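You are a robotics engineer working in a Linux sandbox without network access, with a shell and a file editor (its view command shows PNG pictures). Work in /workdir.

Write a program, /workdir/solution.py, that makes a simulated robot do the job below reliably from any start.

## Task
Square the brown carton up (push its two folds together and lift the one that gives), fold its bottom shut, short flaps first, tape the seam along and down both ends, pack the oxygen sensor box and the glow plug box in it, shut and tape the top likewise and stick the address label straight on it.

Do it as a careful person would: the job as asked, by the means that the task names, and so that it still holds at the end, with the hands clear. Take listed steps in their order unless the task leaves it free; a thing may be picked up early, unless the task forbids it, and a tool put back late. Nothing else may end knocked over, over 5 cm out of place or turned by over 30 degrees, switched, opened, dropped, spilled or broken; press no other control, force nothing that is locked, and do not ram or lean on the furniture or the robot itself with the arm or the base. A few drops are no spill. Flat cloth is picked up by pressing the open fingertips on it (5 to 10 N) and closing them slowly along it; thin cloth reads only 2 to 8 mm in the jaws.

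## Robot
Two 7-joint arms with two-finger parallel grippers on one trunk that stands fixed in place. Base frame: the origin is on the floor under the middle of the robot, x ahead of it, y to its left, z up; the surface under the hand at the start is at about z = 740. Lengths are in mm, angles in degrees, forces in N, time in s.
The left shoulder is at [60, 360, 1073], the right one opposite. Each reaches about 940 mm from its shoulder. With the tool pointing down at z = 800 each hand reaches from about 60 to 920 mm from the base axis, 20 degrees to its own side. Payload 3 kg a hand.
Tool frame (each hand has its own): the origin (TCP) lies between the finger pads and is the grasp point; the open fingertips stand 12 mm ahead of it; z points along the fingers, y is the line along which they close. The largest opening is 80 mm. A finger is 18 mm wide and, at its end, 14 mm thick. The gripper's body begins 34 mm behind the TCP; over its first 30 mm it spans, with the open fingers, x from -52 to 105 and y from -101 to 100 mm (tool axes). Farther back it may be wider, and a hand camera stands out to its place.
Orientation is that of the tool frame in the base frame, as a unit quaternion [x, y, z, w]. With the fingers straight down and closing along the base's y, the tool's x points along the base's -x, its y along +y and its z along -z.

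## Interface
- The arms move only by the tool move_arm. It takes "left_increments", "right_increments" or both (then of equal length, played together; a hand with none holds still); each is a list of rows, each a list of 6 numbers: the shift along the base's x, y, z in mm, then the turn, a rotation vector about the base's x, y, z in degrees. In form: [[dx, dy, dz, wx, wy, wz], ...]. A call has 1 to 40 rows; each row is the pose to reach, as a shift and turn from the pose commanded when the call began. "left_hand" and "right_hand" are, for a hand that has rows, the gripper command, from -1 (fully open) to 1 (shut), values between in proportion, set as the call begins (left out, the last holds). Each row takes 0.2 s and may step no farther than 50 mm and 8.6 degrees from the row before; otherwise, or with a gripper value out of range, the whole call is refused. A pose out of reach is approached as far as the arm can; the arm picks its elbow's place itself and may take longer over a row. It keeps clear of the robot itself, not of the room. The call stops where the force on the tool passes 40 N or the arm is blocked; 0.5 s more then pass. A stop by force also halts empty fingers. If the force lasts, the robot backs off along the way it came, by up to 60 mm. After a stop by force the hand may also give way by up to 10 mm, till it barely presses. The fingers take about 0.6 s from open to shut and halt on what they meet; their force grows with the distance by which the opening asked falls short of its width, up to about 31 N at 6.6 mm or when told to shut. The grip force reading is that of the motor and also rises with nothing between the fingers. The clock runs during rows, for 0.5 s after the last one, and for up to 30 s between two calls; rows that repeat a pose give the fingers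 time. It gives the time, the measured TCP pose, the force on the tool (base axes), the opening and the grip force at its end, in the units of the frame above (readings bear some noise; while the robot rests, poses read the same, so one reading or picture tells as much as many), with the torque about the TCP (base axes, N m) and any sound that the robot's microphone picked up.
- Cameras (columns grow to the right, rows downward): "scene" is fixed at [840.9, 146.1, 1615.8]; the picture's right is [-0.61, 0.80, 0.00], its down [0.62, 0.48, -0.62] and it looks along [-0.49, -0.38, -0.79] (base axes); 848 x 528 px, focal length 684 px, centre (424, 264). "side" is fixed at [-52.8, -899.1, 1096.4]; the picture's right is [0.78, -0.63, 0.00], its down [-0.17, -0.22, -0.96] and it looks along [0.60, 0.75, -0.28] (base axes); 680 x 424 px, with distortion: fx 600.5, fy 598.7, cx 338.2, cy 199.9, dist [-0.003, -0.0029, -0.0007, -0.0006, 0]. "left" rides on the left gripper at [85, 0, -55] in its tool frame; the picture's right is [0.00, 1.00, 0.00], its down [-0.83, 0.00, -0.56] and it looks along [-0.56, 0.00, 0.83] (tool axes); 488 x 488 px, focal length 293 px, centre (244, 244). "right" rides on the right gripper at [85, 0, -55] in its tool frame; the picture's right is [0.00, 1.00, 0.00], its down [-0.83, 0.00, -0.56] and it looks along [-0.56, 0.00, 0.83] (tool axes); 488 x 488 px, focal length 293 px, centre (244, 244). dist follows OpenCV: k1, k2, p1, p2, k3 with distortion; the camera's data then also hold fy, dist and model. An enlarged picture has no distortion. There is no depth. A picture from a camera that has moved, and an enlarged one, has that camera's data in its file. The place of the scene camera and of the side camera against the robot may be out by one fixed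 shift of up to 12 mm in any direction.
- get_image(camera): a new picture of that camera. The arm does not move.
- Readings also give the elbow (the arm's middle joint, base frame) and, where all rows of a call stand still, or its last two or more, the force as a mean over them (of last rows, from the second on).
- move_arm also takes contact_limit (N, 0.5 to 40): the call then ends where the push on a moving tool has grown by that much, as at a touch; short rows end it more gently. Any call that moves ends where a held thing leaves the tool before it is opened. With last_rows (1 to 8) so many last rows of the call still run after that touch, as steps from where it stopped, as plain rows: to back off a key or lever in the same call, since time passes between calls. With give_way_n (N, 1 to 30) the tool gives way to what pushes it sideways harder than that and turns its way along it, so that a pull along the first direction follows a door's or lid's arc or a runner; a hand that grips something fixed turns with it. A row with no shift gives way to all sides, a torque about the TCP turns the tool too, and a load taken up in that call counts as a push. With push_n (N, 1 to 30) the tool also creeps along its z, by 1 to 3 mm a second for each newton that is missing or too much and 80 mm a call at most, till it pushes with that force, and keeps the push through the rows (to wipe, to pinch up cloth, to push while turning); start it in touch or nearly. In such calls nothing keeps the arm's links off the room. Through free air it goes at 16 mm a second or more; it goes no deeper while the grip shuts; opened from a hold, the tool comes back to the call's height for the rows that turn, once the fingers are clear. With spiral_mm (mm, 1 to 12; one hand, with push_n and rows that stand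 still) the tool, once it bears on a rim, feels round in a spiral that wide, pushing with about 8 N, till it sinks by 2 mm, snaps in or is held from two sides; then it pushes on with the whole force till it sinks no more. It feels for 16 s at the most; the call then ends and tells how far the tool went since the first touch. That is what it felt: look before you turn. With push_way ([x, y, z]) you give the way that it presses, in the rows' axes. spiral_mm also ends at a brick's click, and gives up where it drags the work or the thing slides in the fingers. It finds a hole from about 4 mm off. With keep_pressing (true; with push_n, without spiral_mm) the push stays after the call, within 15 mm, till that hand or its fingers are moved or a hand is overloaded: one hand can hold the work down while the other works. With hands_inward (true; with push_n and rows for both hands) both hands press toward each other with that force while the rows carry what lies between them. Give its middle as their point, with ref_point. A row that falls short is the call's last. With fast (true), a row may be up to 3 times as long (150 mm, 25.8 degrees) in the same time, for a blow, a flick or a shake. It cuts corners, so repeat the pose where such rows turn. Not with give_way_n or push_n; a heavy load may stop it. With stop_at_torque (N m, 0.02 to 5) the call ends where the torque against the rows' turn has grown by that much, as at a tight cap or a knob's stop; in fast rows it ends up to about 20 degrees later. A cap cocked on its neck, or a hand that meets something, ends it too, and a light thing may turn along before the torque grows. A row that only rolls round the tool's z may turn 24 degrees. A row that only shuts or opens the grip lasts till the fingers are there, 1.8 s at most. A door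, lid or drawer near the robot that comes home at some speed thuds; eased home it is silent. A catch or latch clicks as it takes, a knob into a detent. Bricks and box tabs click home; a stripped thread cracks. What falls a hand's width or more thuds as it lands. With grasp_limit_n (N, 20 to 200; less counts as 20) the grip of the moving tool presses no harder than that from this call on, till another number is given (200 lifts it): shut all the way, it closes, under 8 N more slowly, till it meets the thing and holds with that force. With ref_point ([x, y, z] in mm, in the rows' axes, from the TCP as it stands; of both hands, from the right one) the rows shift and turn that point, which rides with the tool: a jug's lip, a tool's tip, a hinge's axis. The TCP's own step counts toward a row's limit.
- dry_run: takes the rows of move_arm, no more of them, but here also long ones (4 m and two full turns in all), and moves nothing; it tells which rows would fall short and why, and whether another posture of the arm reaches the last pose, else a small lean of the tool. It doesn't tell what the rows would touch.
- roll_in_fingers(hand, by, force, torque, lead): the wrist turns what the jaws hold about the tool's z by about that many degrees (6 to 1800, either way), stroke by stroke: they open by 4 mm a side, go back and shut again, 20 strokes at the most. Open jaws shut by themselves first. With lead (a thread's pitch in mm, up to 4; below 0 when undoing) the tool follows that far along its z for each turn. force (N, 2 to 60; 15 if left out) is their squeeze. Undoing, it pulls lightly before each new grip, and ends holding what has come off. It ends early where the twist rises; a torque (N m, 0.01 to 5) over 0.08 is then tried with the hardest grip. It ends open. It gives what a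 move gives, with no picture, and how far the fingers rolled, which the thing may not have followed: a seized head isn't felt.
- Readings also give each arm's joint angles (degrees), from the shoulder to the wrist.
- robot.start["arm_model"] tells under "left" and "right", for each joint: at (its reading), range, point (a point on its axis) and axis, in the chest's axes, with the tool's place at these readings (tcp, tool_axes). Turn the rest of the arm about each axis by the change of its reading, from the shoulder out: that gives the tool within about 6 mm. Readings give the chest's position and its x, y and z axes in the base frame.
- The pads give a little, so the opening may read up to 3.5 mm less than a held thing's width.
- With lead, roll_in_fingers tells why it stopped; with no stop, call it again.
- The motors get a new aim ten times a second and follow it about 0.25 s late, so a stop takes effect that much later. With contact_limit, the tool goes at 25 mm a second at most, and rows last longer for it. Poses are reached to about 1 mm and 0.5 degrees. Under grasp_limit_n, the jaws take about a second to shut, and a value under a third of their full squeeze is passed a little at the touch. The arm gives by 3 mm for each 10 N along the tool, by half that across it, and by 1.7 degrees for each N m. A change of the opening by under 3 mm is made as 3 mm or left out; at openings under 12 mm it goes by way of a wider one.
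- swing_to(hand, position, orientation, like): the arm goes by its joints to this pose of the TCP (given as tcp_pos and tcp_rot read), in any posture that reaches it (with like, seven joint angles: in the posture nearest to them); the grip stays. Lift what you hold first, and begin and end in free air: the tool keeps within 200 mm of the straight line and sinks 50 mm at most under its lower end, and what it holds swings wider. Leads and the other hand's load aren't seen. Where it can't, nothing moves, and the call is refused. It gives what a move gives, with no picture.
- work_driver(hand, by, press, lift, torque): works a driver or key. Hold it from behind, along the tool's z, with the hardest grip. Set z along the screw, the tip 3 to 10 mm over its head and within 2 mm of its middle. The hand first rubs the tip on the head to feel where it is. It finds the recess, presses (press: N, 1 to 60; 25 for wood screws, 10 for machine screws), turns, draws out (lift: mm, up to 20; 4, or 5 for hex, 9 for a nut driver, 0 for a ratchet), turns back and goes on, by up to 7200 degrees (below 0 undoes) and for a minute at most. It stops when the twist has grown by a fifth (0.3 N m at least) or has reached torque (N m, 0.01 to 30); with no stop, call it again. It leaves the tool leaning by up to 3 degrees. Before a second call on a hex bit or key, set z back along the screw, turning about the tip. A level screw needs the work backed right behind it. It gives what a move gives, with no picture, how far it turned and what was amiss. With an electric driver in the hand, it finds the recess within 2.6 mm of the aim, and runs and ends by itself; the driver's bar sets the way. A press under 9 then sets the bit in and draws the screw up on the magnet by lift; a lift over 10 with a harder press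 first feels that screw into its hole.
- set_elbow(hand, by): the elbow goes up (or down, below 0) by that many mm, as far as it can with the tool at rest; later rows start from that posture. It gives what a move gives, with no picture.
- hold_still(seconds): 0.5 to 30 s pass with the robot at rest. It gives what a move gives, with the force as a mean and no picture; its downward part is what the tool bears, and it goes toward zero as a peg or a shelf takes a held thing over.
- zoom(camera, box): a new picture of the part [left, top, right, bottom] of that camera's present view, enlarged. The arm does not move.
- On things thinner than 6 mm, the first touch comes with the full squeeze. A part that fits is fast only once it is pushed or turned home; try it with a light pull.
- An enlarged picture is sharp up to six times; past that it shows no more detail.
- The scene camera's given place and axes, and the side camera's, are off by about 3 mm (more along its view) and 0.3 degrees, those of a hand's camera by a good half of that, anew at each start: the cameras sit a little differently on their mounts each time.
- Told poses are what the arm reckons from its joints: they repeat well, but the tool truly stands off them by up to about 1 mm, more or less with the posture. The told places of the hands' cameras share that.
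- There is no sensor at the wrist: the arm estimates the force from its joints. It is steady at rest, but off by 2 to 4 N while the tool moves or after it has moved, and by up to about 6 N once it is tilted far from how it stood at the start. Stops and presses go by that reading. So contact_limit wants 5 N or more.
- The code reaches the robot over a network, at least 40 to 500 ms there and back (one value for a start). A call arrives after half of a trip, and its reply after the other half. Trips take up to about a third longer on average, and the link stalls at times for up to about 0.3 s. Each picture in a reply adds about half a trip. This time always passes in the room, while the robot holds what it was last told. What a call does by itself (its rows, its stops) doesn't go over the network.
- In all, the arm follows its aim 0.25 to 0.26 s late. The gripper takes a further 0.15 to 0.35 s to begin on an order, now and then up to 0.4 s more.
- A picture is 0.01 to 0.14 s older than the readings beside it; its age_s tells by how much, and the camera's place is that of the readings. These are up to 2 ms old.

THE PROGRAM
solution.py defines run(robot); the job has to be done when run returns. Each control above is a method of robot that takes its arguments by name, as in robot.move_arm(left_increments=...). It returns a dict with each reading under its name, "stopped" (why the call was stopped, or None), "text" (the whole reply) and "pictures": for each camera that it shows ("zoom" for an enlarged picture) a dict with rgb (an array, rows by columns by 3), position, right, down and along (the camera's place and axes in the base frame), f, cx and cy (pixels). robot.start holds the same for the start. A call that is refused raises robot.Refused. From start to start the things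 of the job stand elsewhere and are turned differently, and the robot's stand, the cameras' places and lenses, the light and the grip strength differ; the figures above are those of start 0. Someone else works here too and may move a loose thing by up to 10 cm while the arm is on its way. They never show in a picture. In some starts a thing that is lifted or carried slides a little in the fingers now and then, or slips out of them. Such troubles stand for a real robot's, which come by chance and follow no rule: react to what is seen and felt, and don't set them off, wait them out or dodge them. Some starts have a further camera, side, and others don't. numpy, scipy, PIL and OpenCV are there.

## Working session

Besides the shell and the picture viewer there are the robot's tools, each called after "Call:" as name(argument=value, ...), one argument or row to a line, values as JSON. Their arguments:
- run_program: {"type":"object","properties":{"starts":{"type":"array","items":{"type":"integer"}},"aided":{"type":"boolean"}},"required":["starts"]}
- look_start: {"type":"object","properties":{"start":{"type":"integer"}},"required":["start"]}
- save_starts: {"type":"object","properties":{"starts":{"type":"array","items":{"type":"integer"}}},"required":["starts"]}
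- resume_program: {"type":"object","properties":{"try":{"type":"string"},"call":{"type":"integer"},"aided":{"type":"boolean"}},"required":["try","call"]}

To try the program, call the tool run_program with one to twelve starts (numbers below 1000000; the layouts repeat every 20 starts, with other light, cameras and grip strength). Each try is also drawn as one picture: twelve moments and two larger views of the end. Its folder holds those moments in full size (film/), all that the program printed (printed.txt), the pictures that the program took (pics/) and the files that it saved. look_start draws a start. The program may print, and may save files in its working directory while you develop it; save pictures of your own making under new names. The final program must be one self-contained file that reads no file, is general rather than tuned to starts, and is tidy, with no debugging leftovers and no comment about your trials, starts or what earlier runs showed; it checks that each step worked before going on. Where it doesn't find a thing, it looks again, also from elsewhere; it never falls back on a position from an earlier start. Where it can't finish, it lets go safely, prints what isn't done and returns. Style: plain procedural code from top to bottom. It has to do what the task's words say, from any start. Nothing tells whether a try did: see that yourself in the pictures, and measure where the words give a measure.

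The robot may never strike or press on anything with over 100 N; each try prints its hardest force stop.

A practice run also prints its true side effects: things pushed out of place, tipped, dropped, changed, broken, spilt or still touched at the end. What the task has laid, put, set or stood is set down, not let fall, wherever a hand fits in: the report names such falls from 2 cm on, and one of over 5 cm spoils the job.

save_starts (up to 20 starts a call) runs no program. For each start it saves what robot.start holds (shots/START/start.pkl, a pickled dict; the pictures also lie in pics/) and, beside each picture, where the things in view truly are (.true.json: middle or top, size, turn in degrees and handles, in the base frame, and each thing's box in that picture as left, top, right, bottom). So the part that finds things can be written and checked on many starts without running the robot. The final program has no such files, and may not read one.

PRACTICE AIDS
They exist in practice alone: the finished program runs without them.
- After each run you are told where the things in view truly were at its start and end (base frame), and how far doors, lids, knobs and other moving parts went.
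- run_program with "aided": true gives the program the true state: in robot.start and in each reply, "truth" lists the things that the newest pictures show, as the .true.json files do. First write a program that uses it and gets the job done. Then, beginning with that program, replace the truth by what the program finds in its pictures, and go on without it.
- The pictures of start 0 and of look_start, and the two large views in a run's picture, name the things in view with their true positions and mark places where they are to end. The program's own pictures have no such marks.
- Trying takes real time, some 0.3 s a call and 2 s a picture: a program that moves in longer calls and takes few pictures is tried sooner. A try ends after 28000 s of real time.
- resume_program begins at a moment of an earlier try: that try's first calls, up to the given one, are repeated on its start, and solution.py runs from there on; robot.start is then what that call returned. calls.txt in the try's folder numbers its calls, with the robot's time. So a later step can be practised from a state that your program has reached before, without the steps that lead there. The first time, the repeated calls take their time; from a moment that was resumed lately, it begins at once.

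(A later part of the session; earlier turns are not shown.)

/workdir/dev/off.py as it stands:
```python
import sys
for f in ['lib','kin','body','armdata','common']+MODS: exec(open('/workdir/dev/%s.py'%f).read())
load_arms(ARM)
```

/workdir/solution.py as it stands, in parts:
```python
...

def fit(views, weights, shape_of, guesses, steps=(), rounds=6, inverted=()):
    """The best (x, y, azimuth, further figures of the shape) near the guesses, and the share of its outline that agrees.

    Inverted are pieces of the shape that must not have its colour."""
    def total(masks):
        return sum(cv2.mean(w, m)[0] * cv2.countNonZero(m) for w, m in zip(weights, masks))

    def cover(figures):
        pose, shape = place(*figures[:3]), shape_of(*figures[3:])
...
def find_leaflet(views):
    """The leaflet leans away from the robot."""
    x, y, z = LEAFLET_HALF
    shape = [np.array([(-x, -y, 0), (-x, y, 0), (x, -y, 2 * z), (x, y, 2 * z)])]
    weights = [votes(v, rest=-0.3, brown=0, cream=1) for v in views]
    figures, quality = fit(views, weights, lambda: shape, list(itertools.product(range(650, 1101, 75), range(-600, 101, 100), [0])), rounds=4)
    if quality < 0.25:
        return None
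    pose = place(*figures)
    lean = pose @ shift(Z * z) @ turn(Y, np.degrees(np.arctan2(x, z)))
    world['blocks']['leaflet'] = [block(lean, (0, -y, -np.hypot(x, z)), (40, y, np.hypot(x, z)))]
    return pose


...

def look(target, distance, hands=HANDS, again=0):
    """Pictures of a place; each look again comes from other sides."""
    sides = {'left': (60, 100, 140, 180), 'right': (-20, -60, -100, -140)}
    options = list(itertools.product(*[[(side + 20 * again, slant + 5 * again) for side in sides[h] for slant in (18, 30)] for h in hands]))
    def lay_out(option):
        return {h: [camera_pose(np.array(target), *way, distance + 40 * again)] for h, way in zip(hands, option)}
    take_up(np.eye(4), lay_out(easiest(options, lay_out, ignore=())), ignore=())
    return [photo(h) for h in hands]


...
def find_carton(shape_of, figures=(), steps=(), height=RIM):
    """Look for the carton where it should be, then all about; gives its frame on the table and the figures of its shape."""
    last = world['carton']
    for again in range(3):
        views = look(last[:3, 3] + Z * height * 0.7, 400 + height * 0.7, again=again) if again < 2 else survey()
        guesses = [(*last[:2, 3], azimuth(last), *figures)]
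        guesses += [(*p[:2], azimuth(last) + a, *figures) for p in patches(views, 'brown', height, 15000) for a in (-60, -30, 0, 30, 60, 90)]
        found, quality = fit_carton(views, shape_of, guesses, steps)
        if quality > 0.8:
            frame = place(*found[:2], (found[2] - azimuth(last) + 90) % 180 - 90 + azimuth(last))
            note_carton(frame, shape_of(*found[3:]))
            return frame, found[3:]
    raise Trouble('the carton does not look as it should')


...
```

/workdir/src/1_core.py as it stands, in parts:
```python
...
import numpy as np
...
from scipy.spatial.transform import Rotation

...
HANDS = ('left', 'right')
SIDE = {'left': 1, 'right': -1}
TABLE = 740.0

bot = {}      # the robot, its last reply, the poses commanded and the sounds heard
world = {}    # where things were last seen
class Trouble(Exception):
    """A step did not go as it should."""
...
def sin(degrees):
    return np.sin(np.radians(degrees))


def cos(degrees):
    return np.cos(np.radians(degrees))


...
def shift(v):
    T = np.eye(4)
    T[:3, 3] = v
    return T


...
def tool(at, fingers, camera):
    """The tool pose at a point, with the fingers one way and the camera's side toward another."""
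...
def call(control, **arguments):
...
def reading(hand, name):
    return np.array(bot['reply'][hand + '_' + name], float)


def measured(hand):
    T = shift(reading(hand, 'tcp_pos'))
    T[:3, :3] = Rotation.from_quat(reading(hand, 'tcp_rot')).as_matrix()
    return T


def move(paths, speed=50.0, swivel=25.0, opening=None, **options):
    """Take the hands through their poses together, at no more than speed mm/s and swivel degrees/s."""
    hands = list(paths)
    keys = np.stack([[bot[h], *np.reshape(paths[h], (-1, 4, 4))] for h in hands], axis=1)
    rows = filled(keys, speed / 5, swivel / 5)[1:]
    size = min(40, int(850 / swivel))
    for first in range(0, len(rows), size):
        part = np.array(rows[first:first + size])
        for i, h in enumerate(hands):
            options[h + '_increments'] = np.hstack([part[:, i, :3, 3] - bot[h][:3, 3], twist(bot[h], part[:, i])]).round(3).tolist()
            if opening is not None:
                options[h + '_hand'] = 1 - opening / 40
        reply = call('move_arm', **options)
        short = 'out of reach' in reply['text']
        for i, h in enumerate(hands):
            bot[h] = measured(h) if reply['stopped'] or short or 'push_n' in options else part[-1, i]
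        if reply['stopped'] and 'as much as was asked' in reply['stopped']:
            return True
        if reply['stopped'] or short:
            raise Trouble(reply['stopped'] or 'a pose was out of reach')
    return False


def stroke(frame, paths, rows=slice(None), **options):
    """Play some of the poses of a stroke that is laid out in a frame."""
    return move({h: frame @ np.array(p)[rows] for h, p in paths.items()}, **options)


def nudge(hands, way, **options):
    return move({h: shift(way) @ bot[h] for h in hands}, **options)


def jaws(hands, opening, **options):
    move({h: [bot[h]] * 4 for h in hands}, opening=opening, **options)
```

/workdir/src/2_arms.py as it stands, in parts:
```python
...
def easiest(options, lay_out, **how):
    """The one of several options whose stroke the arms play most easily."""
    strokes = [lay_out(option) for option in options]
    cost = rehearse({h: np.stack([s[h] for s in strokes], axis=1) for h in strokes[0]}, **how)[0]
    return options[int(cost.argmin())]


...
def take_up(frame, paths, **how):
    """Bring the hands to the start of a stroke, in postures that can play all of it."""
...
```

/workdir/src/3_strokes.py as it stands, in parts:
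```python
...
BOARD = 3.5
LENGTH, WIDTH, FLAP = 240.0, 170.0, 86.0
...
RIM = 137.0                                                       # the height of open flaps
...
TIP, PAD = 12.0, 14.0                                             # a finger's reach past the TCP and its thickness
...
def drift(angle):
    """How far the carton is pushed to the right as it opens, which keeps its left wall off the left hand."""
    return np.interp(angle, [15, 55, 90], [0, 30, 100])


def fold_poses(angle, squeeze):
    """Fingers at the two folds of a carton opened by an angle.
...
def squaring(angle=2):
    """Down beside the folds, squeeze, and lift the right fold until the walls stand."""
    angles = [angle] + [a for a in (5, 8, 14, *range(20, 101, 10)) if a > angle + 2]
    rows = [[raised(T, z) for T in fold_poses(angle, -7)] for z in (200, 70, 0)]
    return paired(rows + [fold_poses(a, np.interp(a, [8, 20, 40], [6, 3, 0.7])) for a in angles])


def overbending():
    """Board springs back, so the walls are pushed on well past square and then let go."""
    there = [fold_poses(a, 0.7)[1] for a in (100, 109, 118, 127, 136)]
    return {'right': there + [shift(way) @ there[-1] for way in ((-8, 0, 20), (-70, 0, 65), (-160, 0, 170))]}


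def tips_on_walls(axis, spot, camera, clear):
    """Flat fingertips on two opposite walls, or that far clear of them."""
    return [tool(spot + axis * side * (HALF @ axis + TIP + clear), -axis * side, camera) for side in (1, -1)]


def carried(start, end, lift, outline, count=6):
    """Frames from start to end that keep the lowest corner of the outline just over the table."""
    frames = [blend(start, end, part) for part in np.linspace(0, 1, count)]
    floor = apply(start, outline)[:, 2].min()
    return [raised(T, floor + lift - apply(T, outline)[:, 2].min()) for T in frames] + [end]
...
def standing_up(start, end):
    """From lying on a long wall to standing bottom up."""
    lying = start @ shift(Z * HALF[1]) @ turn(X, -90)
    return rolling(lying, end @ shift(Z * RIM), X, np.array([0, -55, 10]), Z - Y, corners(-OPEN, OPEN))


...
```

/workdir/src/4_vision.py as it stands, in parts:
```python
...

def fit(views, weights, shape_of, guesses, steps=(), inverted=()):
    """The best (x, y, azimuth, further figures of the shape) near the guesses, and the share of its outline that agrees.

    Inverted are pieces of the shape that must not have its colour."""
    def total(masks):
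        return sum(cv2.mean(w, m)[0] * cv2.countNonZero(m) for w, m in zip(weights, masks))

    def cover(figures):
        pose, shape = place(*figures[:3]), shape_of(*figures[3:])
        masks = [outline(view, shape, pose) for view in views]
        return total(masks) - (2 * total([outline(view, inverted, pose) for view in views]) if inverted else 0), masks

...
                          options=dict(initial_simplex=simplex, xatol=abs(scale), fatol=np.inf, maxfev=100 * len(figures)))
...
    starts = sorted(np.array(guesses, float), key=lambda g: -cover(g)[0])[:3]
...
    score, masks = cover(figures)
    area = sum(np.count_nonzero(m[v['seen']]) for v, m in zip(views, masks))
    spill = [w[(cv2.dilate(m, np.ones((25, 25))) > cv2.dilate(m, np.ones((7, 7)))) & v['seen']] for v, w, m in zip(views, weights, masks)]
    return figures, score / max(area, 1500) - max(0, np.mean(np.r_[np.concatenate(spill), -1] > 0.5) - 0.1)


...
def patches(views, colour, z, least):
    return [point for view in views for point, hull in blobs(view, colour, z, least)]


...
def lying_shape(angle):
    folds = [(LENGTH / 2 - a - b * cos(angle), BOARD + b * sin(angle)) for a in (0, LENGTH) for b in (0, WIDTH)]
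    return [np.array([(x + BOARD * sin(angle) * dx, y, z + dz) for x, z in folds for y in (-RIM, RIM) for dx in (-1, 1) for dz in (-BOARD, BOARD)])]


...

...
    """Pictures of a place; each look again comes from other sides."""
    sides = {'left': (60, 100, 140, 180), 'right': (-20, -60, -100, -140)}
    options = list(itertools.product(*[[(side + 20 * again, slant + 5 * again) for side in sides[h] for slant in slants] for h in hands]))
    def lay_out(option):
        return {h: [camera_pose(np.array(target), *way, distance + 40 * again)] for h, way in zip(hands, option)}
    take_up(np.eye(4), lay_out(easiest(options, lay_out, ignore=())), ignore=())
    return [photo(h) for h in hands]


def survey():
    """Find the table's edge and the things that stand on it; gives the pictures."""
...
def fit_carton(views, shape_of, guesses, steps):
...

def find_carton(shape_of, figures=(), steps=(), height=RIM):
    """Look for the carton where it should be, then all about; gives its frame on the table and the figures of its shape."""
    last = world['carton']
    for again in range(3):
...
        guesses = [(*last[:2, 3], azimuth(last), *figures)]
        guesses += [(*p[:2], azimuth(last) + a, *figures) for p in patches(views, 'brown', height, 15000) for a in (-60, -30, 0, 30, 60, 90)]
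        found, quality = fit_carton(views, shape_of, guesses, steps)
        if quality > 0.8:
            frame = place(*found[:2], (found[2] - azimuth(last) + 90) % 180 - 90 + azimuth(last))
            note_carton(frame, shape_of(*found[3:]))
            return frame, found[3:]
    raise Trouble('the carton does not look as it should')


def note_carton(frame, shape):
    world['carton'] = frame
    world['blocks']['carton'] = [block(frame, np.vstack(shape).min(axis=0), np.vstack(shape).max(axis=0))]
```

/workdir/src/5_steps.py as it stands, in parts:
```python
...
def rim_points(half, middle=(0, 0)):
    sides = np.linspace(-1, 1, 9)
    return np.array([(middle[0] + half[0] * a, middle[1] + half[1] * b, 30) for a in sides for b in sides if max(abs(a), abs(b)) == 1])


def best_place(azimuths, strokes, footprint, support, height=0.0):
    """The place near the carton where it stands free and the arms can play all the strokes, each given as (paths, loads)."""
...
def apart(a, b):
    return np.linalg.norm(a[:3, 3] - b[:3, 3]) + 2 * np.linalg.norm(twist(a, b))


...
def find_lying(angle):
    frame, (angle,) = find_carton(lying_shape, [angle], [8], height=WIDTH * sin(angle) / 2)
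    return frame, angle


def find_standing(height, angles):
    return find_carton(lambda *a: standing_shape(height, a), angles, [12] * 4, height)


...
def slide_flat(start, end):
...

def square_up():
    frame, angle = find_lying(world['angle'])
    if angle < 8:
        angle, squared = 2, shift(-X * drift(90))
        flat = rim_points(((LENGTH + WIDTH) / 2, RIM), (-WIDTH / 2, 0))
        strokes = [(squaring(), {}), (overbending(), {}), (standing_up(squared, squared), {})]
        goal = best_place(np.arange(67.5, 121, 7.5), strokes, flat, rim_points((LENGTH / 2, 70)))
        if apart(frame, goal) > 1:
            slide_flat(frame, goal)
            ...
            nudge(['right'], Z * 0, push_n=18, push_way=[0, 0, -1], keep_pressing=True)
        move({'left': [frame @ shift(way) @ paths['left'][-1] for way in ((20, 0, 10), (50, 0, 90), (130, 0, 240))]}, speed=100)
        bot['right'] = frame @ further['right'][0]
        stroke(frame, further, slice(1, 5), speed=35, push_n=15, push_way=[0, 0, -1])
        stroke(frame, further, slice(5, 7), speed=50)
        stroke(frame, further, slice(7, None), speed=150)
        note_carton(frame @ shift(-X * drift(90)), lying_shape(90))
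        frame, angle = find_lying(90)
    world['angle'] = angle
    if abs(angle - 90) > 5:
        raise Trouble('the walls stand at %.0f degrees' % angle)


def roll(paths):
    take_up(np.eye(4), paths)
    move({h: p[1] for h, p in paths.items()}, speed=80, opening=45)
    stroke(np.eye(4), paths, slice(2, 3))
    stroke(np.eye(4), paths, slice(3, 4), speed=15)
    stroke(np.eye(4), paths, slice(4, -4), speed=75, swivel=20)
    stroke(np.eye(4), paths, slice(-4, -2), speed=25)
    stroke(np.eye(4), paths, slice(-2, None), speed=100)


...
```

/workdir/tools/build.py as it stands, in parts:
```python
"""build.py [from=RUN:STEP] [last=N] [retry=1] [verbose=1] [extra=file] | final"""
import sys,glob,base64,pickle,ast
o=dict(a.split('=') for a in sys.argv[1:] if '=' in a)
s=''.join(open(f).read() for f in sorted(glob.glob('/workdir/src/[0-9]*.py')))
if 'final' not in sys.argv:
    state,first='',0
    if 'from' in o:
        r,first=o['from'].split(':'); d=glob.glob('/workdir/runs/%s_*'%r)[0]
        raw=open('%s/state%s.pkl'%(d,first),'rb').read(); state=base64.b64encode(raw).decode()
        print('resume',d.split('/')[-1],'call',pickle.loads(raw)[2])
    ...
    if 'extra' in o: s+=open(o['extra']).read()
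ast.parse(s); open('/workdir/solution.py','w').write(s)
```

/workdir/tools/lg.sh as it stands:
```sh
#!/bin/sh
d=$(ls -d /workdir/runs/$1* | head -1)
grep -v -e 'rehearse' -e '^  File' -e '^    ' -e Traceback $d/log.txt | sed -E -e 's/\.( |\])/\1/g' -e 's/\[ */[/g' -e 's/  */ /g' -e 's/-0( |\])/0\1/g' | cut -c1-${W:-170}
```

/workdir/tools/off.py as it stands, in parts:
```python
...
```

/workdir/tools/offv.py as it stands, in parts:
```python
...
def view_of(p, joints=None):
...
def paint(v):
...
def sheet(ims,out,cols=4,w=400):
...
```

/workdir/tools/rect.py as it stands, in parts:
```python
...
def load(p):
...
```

```bash
cd /workdir
python3 - <<'EOF'
s=open('src/4_vision.py').read()
a=s.index('    def climb'); b=s.index('    score, masks = cover(figures)')
s=s[:a]+'''    def climb(figures, scale):
        simplex = np.vstack([figures, figures + np.diag([16, 16, 8, *steps]) * scale])
        result = minimize(lambda f: -cover(f)[0], figures, method='Nelder-Mead',
                          options=dict(initial_simplex=simplex, xatol=scale, fatol=np.inf, maxfev=100 * len(figures)))
        return result.fun, result.x
    starts = sorted(np.array(guesses, float), key=lambda g: -cover(g)[0])[:3]
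    figures = min((climb(g, 2) for g in starts), key=lambda c: c[0])[1]
    for scale in (-1, 0.4, -0.15):
        figures = climb(figures, scale)[1]
'''+s[b:]
s=s.replace("xatol=scale,","xatol=abs(scale),").replace("steps=(), rounds=6, inverted=()","steps=(), inverted=()").replace(", rounds=4)",")")
s=s.replace('''def look(target, distance, hands=HANDS, again=0):''','''def look(target, distance, hands=HANDS, again=0, slants=(20, 30)):''').replace("for slant in (18, 30)] for h in hands]","for slant in slants] for h in hands]")
s=s.replace("400 + height * 0.7, again=again) if again < 2","400 + height * 0.7, again=again, slants=(35, 45)) if again < 2")
open('src/4_vision.py','w').write(s)
s=open('src/1_core.py').read()
s=s.replace("from scipy.spatial","from scipy.optimize import minimize\nfrom scipy.spatial")
open('src/1_core.py','w').write(s)
EOF
python3 out/v3.py; ls runs/055_start5/pics | grep png | tail -3
cat > out/v5.py <<'EOF'
exec(open('/workdir/tools/offv.py').read())
b,w,n=pickle.load(open('runs/055_start5/state1.pkl','rb')); world.update(w); bot.update({k:v for k,v in b.items() if 'cast' in k})
vs=[view_of(f) for f in sorted(glob.glob('runs/055_start5/pics/*.png'))[-2:]]
print(fit_carton(vs,lying_shape,[(428,-301,104.5,90)],[8]),'true 427 -296 105 72.6')
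sheet([v['rgb'] for v in vs]+[paint(v) for v in vs],'out/t.png',4,300)
EOF
python3 out/v5.py
```

```text
5 edge [184.   0.] | red  q65/56 386,-633,10 | labe q80 e-1,0,-0 | leaf q64 e1,2,-0 | oxyg q99 e0,2,1 | glow q95 e-1,2,-0 | carton q0.97 [-0.4  1.2  0.1] 5s
10 edge [328.   0.] | red  q68/49 537,-642,24 | labe q67 e-1,1,-0 | leaf q70 873,-358,-4 | oxyg q89 e0,3,0 | glow q88 e-0,4,-0 | carton q0.97 [ 447.8 -185.7  113.9] 6s
14 edge [480.   0.] | red  q62/47 e4,-1,1 | labe q77 883,-2,-0 | leaf q68 1061,-368,3 | oxyg q92 e-2,-0,0 | glow q78 e-2,1,-0 | carton q0.95 [-1.7 -1.8  0.7] 6s
17 edge [380.   0.] | red  q64/45 616,-623,-7 | labe q79 e-1,-2,-0 | leaf q57 990,-174,3 | oxyg q97 e-0,-1,1 | glow q85 e1,1,1 | carton q0.97 [-0.3 -2.2  0.3] 6s
2 edge [180.   0.] | red  q66/47 406,-661,7 | labe q77 e-3,-2,0 | leaf q53 778,-241,1 | oxyg q96 e-3,-1,1 | glow q94 e-3,-1,1 | carton q0.97 [-2.  -1.9 -0.2] 7s
27 edge [180.   0.] | red  q63/52 385,-683,10 | labe q86 e-2,1,0 | leaf q63 770,-350,0 | oxyg q98 e-3,0,0 | glow q99 e-3,1,-0 | carton q0.96 [-1.7  2.4  0.5] 6s
9 edge [280.   0.] | red  q66/42 e2,-2,0 | labe q79 e-1,-0,-1 | leaf q68 879,-282,6 | oxyg q99 e-1,0,0 | glow q92 e0,2,0 | carton q0.98 [ 401.8 -172.6  111.7] 6s
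037_right.png
061_left.png
062_right.png
(array([ 426.9, -298.1,  104.6,   74.3]), np.float64(0.9066690223581411)) true 427 -296 105 72.6
```

View /workdir/out/t.png

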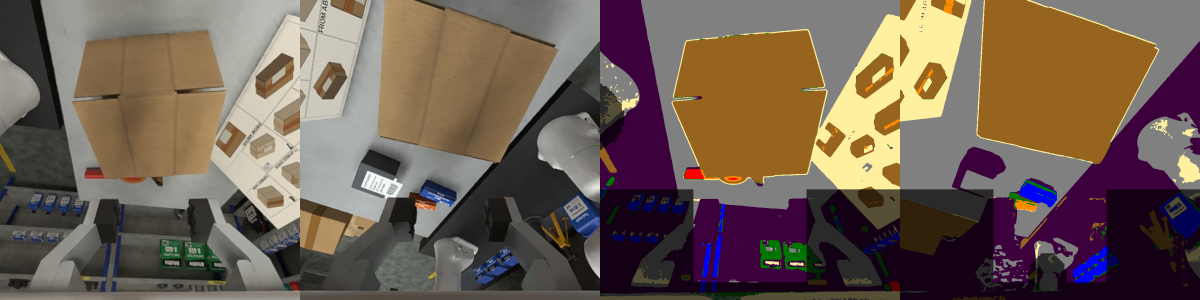

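```bash
cd /workdir; python3 - <<'EOF'
s=open('src/4_vision.py').read()
s=s.replace('''    last = world['carton']
    for again in range(3):
        views = look(last[:3, 3] + Z * height * 0.7, 400 + height * 0.7, again=again, slants=(35, 45)) if again < 2 else survey()
''','''    last, (middle, half) = world['carton'], world['blocks']['carton'][0]
    for again in range(3):
        views = look(middle[:3, 3], min(3 * np.linalg.norm(half), 600), again=again, slants=slants) if again < 2 else survey()
''').replace("def find_carton(shape_of, figures=(), steps=(), height=RIM):","def find_carton(shape_of, figures=(), steps=(), slants=(30, 42)):").replace("patches(views, 'brown', height, 15000)","patches(views, 'brown', half[2], 15000)")
open('src/4_vision.py','w').write(s)
s=open('src/1_core.py').read()
s=s.replace('''            bot[h] = measured(h) if reply['stopped'] or short or 'push_n' in options else part[-1, i]
''','''            bot[h] = measured(h) if reply['stopped'] or short or 'push_n' in options else part[-1, i]
            if 'push_n' in options and not reply['stopped']:
                bot[h][:3, 3] += np.array(options.get('push_way', bot[h][:3, 2])) * options['push_n'] * GIVE
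''').replace("TABLE = 740.0\n","TABLE = 740.0\nGIVE = 0.28       # mm by which an arm yields to each newton\n")
open('src/1_core.py','w').write(s)
s=open('src/3_strokes.py').read()
a=s.index('def overbending'); b=s.index('def tips_on_walls')
s=s[:a]+'''def overbending():
    """Board springs back, so the walls are pushed on well past square and eased back."""
    there = [fold_poses(a, 0.7)[1] for a in (100, 109, 118, 127, 136)]
    back = [shift(X * (drift(a) - drift(90))) @ fold_poses(a, -2.5)[1] for a in (130, 120, 110, 100, 90, 80)]
    return {'right': there + back + [shift(way) @ back[-1] for way in ((-30, 0, 50), (-50, 0, 150))]}


def trimming(angle):
    """Fingertips on the top of the lying carton draw it over the wall below."""
    top = WIDTH + 2 * BOARD + TIP
    return {'right': [tool((x, 0, top + up), -Z, -X) for x, up in ((-40, 120), (-40, 25), (-40, -1.5), (WIDTH * cos(angle) - 40, -1.5),
                                                                   (WIDTH * cos(angle) - 40, 25), (-40, 120))]}


'''+s[b:]
open('src/3_strokes.py','w').write(s)
s=open('src/5_steps.py').read()
s=s.replace("[angle], [8], height=WIDTH * sin(angle) / 2)","[angle], [8], (20, 30) if angle < 8 else (42, 50))").replace("angles, [12] * 4, height)","angles, [12] * 4)")
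a=s.index('def square_up'); b=s.index('def roll(')
s=s[:a]+'''def open_walls(frame, angle):
    frame = frame @ shift(X * drift(angle))
    paths, further = squaring(angle), overbending()
    take_up(frame, paths)
    stroke(frame, paths, slice(1, 2), speed=150, opening=40)
    stroke(frame, paths, slice(2, 3), speed=40)
    stroke(frame, paths, slice(3, 4), speed=15)
    stroke(frame, paths, slice(4, None), speed=40)
    for _ in range(2):
        nudge(['right'], Z * 0, push_n=18, push_way=[0, 0, -1], keep_pressing=True)
    move({'left': [frame @ shift(way) @ paths['left'][-1] for way in ((20, 0, 10), (50, 0, 90), (130, 0, 240))]}, speed=100)
    bot['right'] = frame @ further['right'][0]
    stroke(frame, further, slice(1, 5), speed=35, push_n=15, push_way=[0, 0, -1])
    call('hold_still', seconds=15 if angle < 8 else 30)
    stroke(frame, further, slice(5, -2), speed=20)
    stroke(frame, further, slice(-2, None), speed=100)
    note_carton(frame @ shift(-X * drift(90)), lying_shape(90))


def square_up():
    frame, angle = find_lying(world['angle'])
    if angle < 8:
        angle, squared = 2, shift(-X * drift(90))
        flat = rim_points(((LENGTH + WIDTH) / 2, RIM), (-WIDTH / 2, 0))
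        strokes = [(squaring(), {}), (overbending(), {}), (standing_up(squared, squared), {})]
        goal = best_place(np.arange(67.5, 121, 7.5), strokes, flat, rim_points((LENGTH / 2, 70)))
        if apart(frame, goal) > 1:
            slide_flat(frame, goal)
            frame = find_lying(2)[0]
    if angle < 87:
        open_walls(frame, angle)
        frame, angle = find_lying(90)
    for _ in range(3):
        if 1.2 < abs(angle - 90) < 15:
            paths = trimming(angle)
            take_up(frame, paths)
            stroke(frame, paths, slice(1, 2), speed=120, opening=40)
            stroke(frame, paths, slice(2, 5), speed=15)
            stroke(frame, paths, slice(5, None), speed=120)
            frame, angle = find_lying(90)
    if abs(angle - 90) > 3:
        raise Trouble('the walls stand at %.0f degrees' % angle)


'''+s[b:]
s=s.replace('''    return frame, angle


def find_standing''','''    world['angle'] = angle
    return frame, angle


def find_standing''')
open('src/5_steps.py','w').write(s)
s=open('src/4_vision.py').read()
s=s.replace('''def look(target, distance, hands=HANDS, again=0, slants=(20, 30)):
    """Pictures of a place; each look again comes from other sides."""
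''','''def look(target, distance, hands=HANDS, again=0, slants=(20, 30)):
    """Pictures of a place; each look again comes from other sides."""
''').replace('''    take_up(np.eye(4), lay_out(easiest(options, lay_out, ignore=())), ignore=())
''','''    take_up(np.eye(4), lay_out(easiest(options, lay_out, ignore=())), ignore=())
    if min(reading(h, 'opening') for h in hands) < 75:
        jaws(hands, 80)
''')
open('src/4_vision.py','w').write(s)
EOF
cat > tools/go.sh <<'EOF'
#!/bin/sh
# shortened log of the newest run
d=$(ls -d /workdir/runs/* | tail -1); W=${W:-200} /workdir/tools/lg.sh $(basename $d) | grep -v -e 'swing.*o[0-9]* *$' -e '^ fit' | sed -E 's/move_ //'
EOF
chmod +x tools/go.sh; python3 tools/build.py from=050:1 verbose=1
```

```text
resume 050_start5 call 10
```

Call:
resume_program(
  try="050_start5",
  call=10,
  aided=true,
)

```text
start 5: the program ran to its end; ended at 59 s after 26 calls; force stops 1, the hardest at 42 N; side effects: none; picture: runs/058_start5/film.png
truly, at the start (base frame, mm): brown carton middle [447.0, -182.0, 742.0], turned -97.0 degrees; oxygen sensor box middle [285.0, 34.0, 760.0], turned 179.0 degrees; brown carton inside top [402.0, -176.0, 828.0], turned -97.0 degrees; glow plug box middle [319.0, 108.0, 757.0], turned -166.0 degrees; address label middle [485.0, 40.0, 815.0], turned -90.0 degrees; label feeder middle [511.0, 40.0, 777.0], turned -90.0 degrees; brown carton back top flap middle [519.0, -362.0, 752.0], turned to 0.0 degrees (shut 90.0, open 0.0); brown carton back wall middle [425.0, -350.0, 752.0], turned to 178.0 degrees (shut 90.0, open 0.0); brown carton right top flap middle [510.0, -396.0, 745.0], turned to -0.0 degrees (shut 90.0, open 0.0); brown carton right wall middle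 [421.0, -385.0, 745.0], turned to 2.0 degrees (shut 90.0, open 0.0); brown carton back bottom flap middle [332.0, -338.0, 752.0], turned to 0.0 degrees (shut 90.0, open 0.0); leaflet middle [769.0, -300.0, 873.0], turned -90.0 degrees; brown carton front top flap middle [540.0, -193.0, 742.0], turned to 0.0 degrees (shut 90.0, open 0.0); brown carton right bottom flap middle [332.0, -374.0, 745.0], turned to -0.0 degrees (shut 90.0, open 0.0); brown carton left top flap middle [540.0, -158.0, 749.0], turned to 0.0 degrees (shut 90.0, open 0.0); brown carton left wall middle [451.0, -147.0, 749.0], turned to 2.0 degrees (shut 90.0, open 0.0)
truly, at the end (base frame, mm): brown carton middle [405.0, -209.0, 742.0], turned -77.0 degrees; oxygen sensor box middle [285.0, 34.0, 760.0], turned 179.0 degrees; brown carton inside top [362.0, -219.0, 828.0], turned -77.0 degrees; glow plug box middle [319.0, 108.0, 757.0], turned -166.0 degrees; address label middle [485.0, 40.0, 815.0], turned -90.0 degrees; brown carton left wall middle [397.0, -175.0, 749.0], turned to 2.0 degrees (shut 90.0, open 0.0); brown carton left bottom flap middle [310.0, -195.0, 748.0], turned to 0.3 degrees (shut 90.0, open 0.0); brown carton left top flap middle [485.0, -154.0, 748.0], turned to 0.3 degrees (shut 90.0, open 0.0); brown carton right wall middle [453.0, -408.0, 745.0], turned to 2.0 degrees (shut 90.0, open 0.0); brown carton back wall middle [445.0, -374.0, 752.0], turned to 178.0 degrees (shut 90.0, open 0.0); brown carton front bottom flap middle [314.0, -231.0, 742.0], turned to 0.0 degrees (shut 90.0, open 0.0); brown carton front top flap middle [497.0, -187.0, 742.0], turned to 0.0 degrees (shut 90.0, open 0.0); brown carton right bottom flap middle [366.0, -429.0, 745.0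], turned to -0.0 degrees (shut 90.0, open 0.0); brown carton right top flap middle [540.0, -387.0, 745.0], turned to -0.0 degrees (shut 90.0, open 0.0); brown carton back bottom flap middle [354.0, -396.0, 751.0], turned to 0.4 degrees (shut 90.0, open 0.0); brown carton back top flap middle [536.0, -352.0, 751.0], turned to 0.4 degrees (shut 90.0, open 0.0)
truly, parts that move: brown carton back top flap turns from 90 (shut) to 0 (open) degrees: 0 at the start, 0 to 0.4 on the way, 0.4 at the end; brown carton back wall turns from 90 (shut) to 0 (open) degrees: 178 at the start, 178 to 178 on the way, 178 at the end; brown carton right top flap turns from 90 (shut) to 0 (open) degrees: -0 at the start, -0 to -0 on the way, -0 at the end; brown carton right wall turns from 90 (shut) to 0 (open) degrees: 2 at the start, 2 to 2 on the way, 2 at the end; brown carton back bottom flap turns from 90 (shut) to 0 (open) degrees: 0 at the start, 0 to 0.4 on the way, 0.4 at the end; brown carton front top flap turns from 90 (shut) to 0 (open) degrees: 0 at the start, 0 to 0 on the way, 0 at the end; brown carton right bottom flap turns from 90 (shut) to 0 (open) degrees: -0 at the start, -0 to -0 on the way, -0 at the end; brown carton left top flap turns from 90 (shut) to 0 (open) degrees: 0 at the start, 0 to 0.3 on the way, 0.3 at the end
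FAILED 1 square the carton Trouble('stopped in row 20 (left hand): the force on the tool passed its limit at 42 N (the readings are from after the stop); the commanded pose is now the measured one')
```

```bash
cd /workdir; tools/go.sh | tail -n +17
```

```text
 #33 L[371 -71 825] F[-1 -1 1] o40 R[474 -501 824] F[0 -1 0] o40 
 #34 L[372 -70 754] F[-3 0 2] o40 R[474 -501 754] F[1 1 1] o40 
 #35 L[373 -78 754] F[-6 14 6] o40 R[473 -493 755] F[3 -14 0] o40 | [404 -203 742] -76.0 t0 lw=2
 #36 L[375 -83 754] F[-2 -1 0] o40 R[470 -480 865] F[0 1 1] o40 ['stopped in row 20 (left hand): the force on the tool passed its limit at 42 N (the readings are from after the stop); the comman
FAILED 1 square the carton Trouble('stopped in row 20 (left hand): the force on the tool passed its limit at 42 N (the readings are from after the stop); the commanded pose is now the measured one')
<run_path>.Trouble: stopped in row 20 (left hand): the force on the tool passed its limit at 42 N (the readings are from after the stop); the commanded pose is now the measured one
```

```bash
cd /workdir && ls && wc -l src/*.py
```

```text
__pycache__
dev
out
pics
runs
shots
solution.py
src
start0
tools
  155 src/1_core.py
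  220 src/2_arms.py
  226 src/3_strokes.py
  328 src/4_vision.py
  203 src/5_steps.py
 1132 total
```

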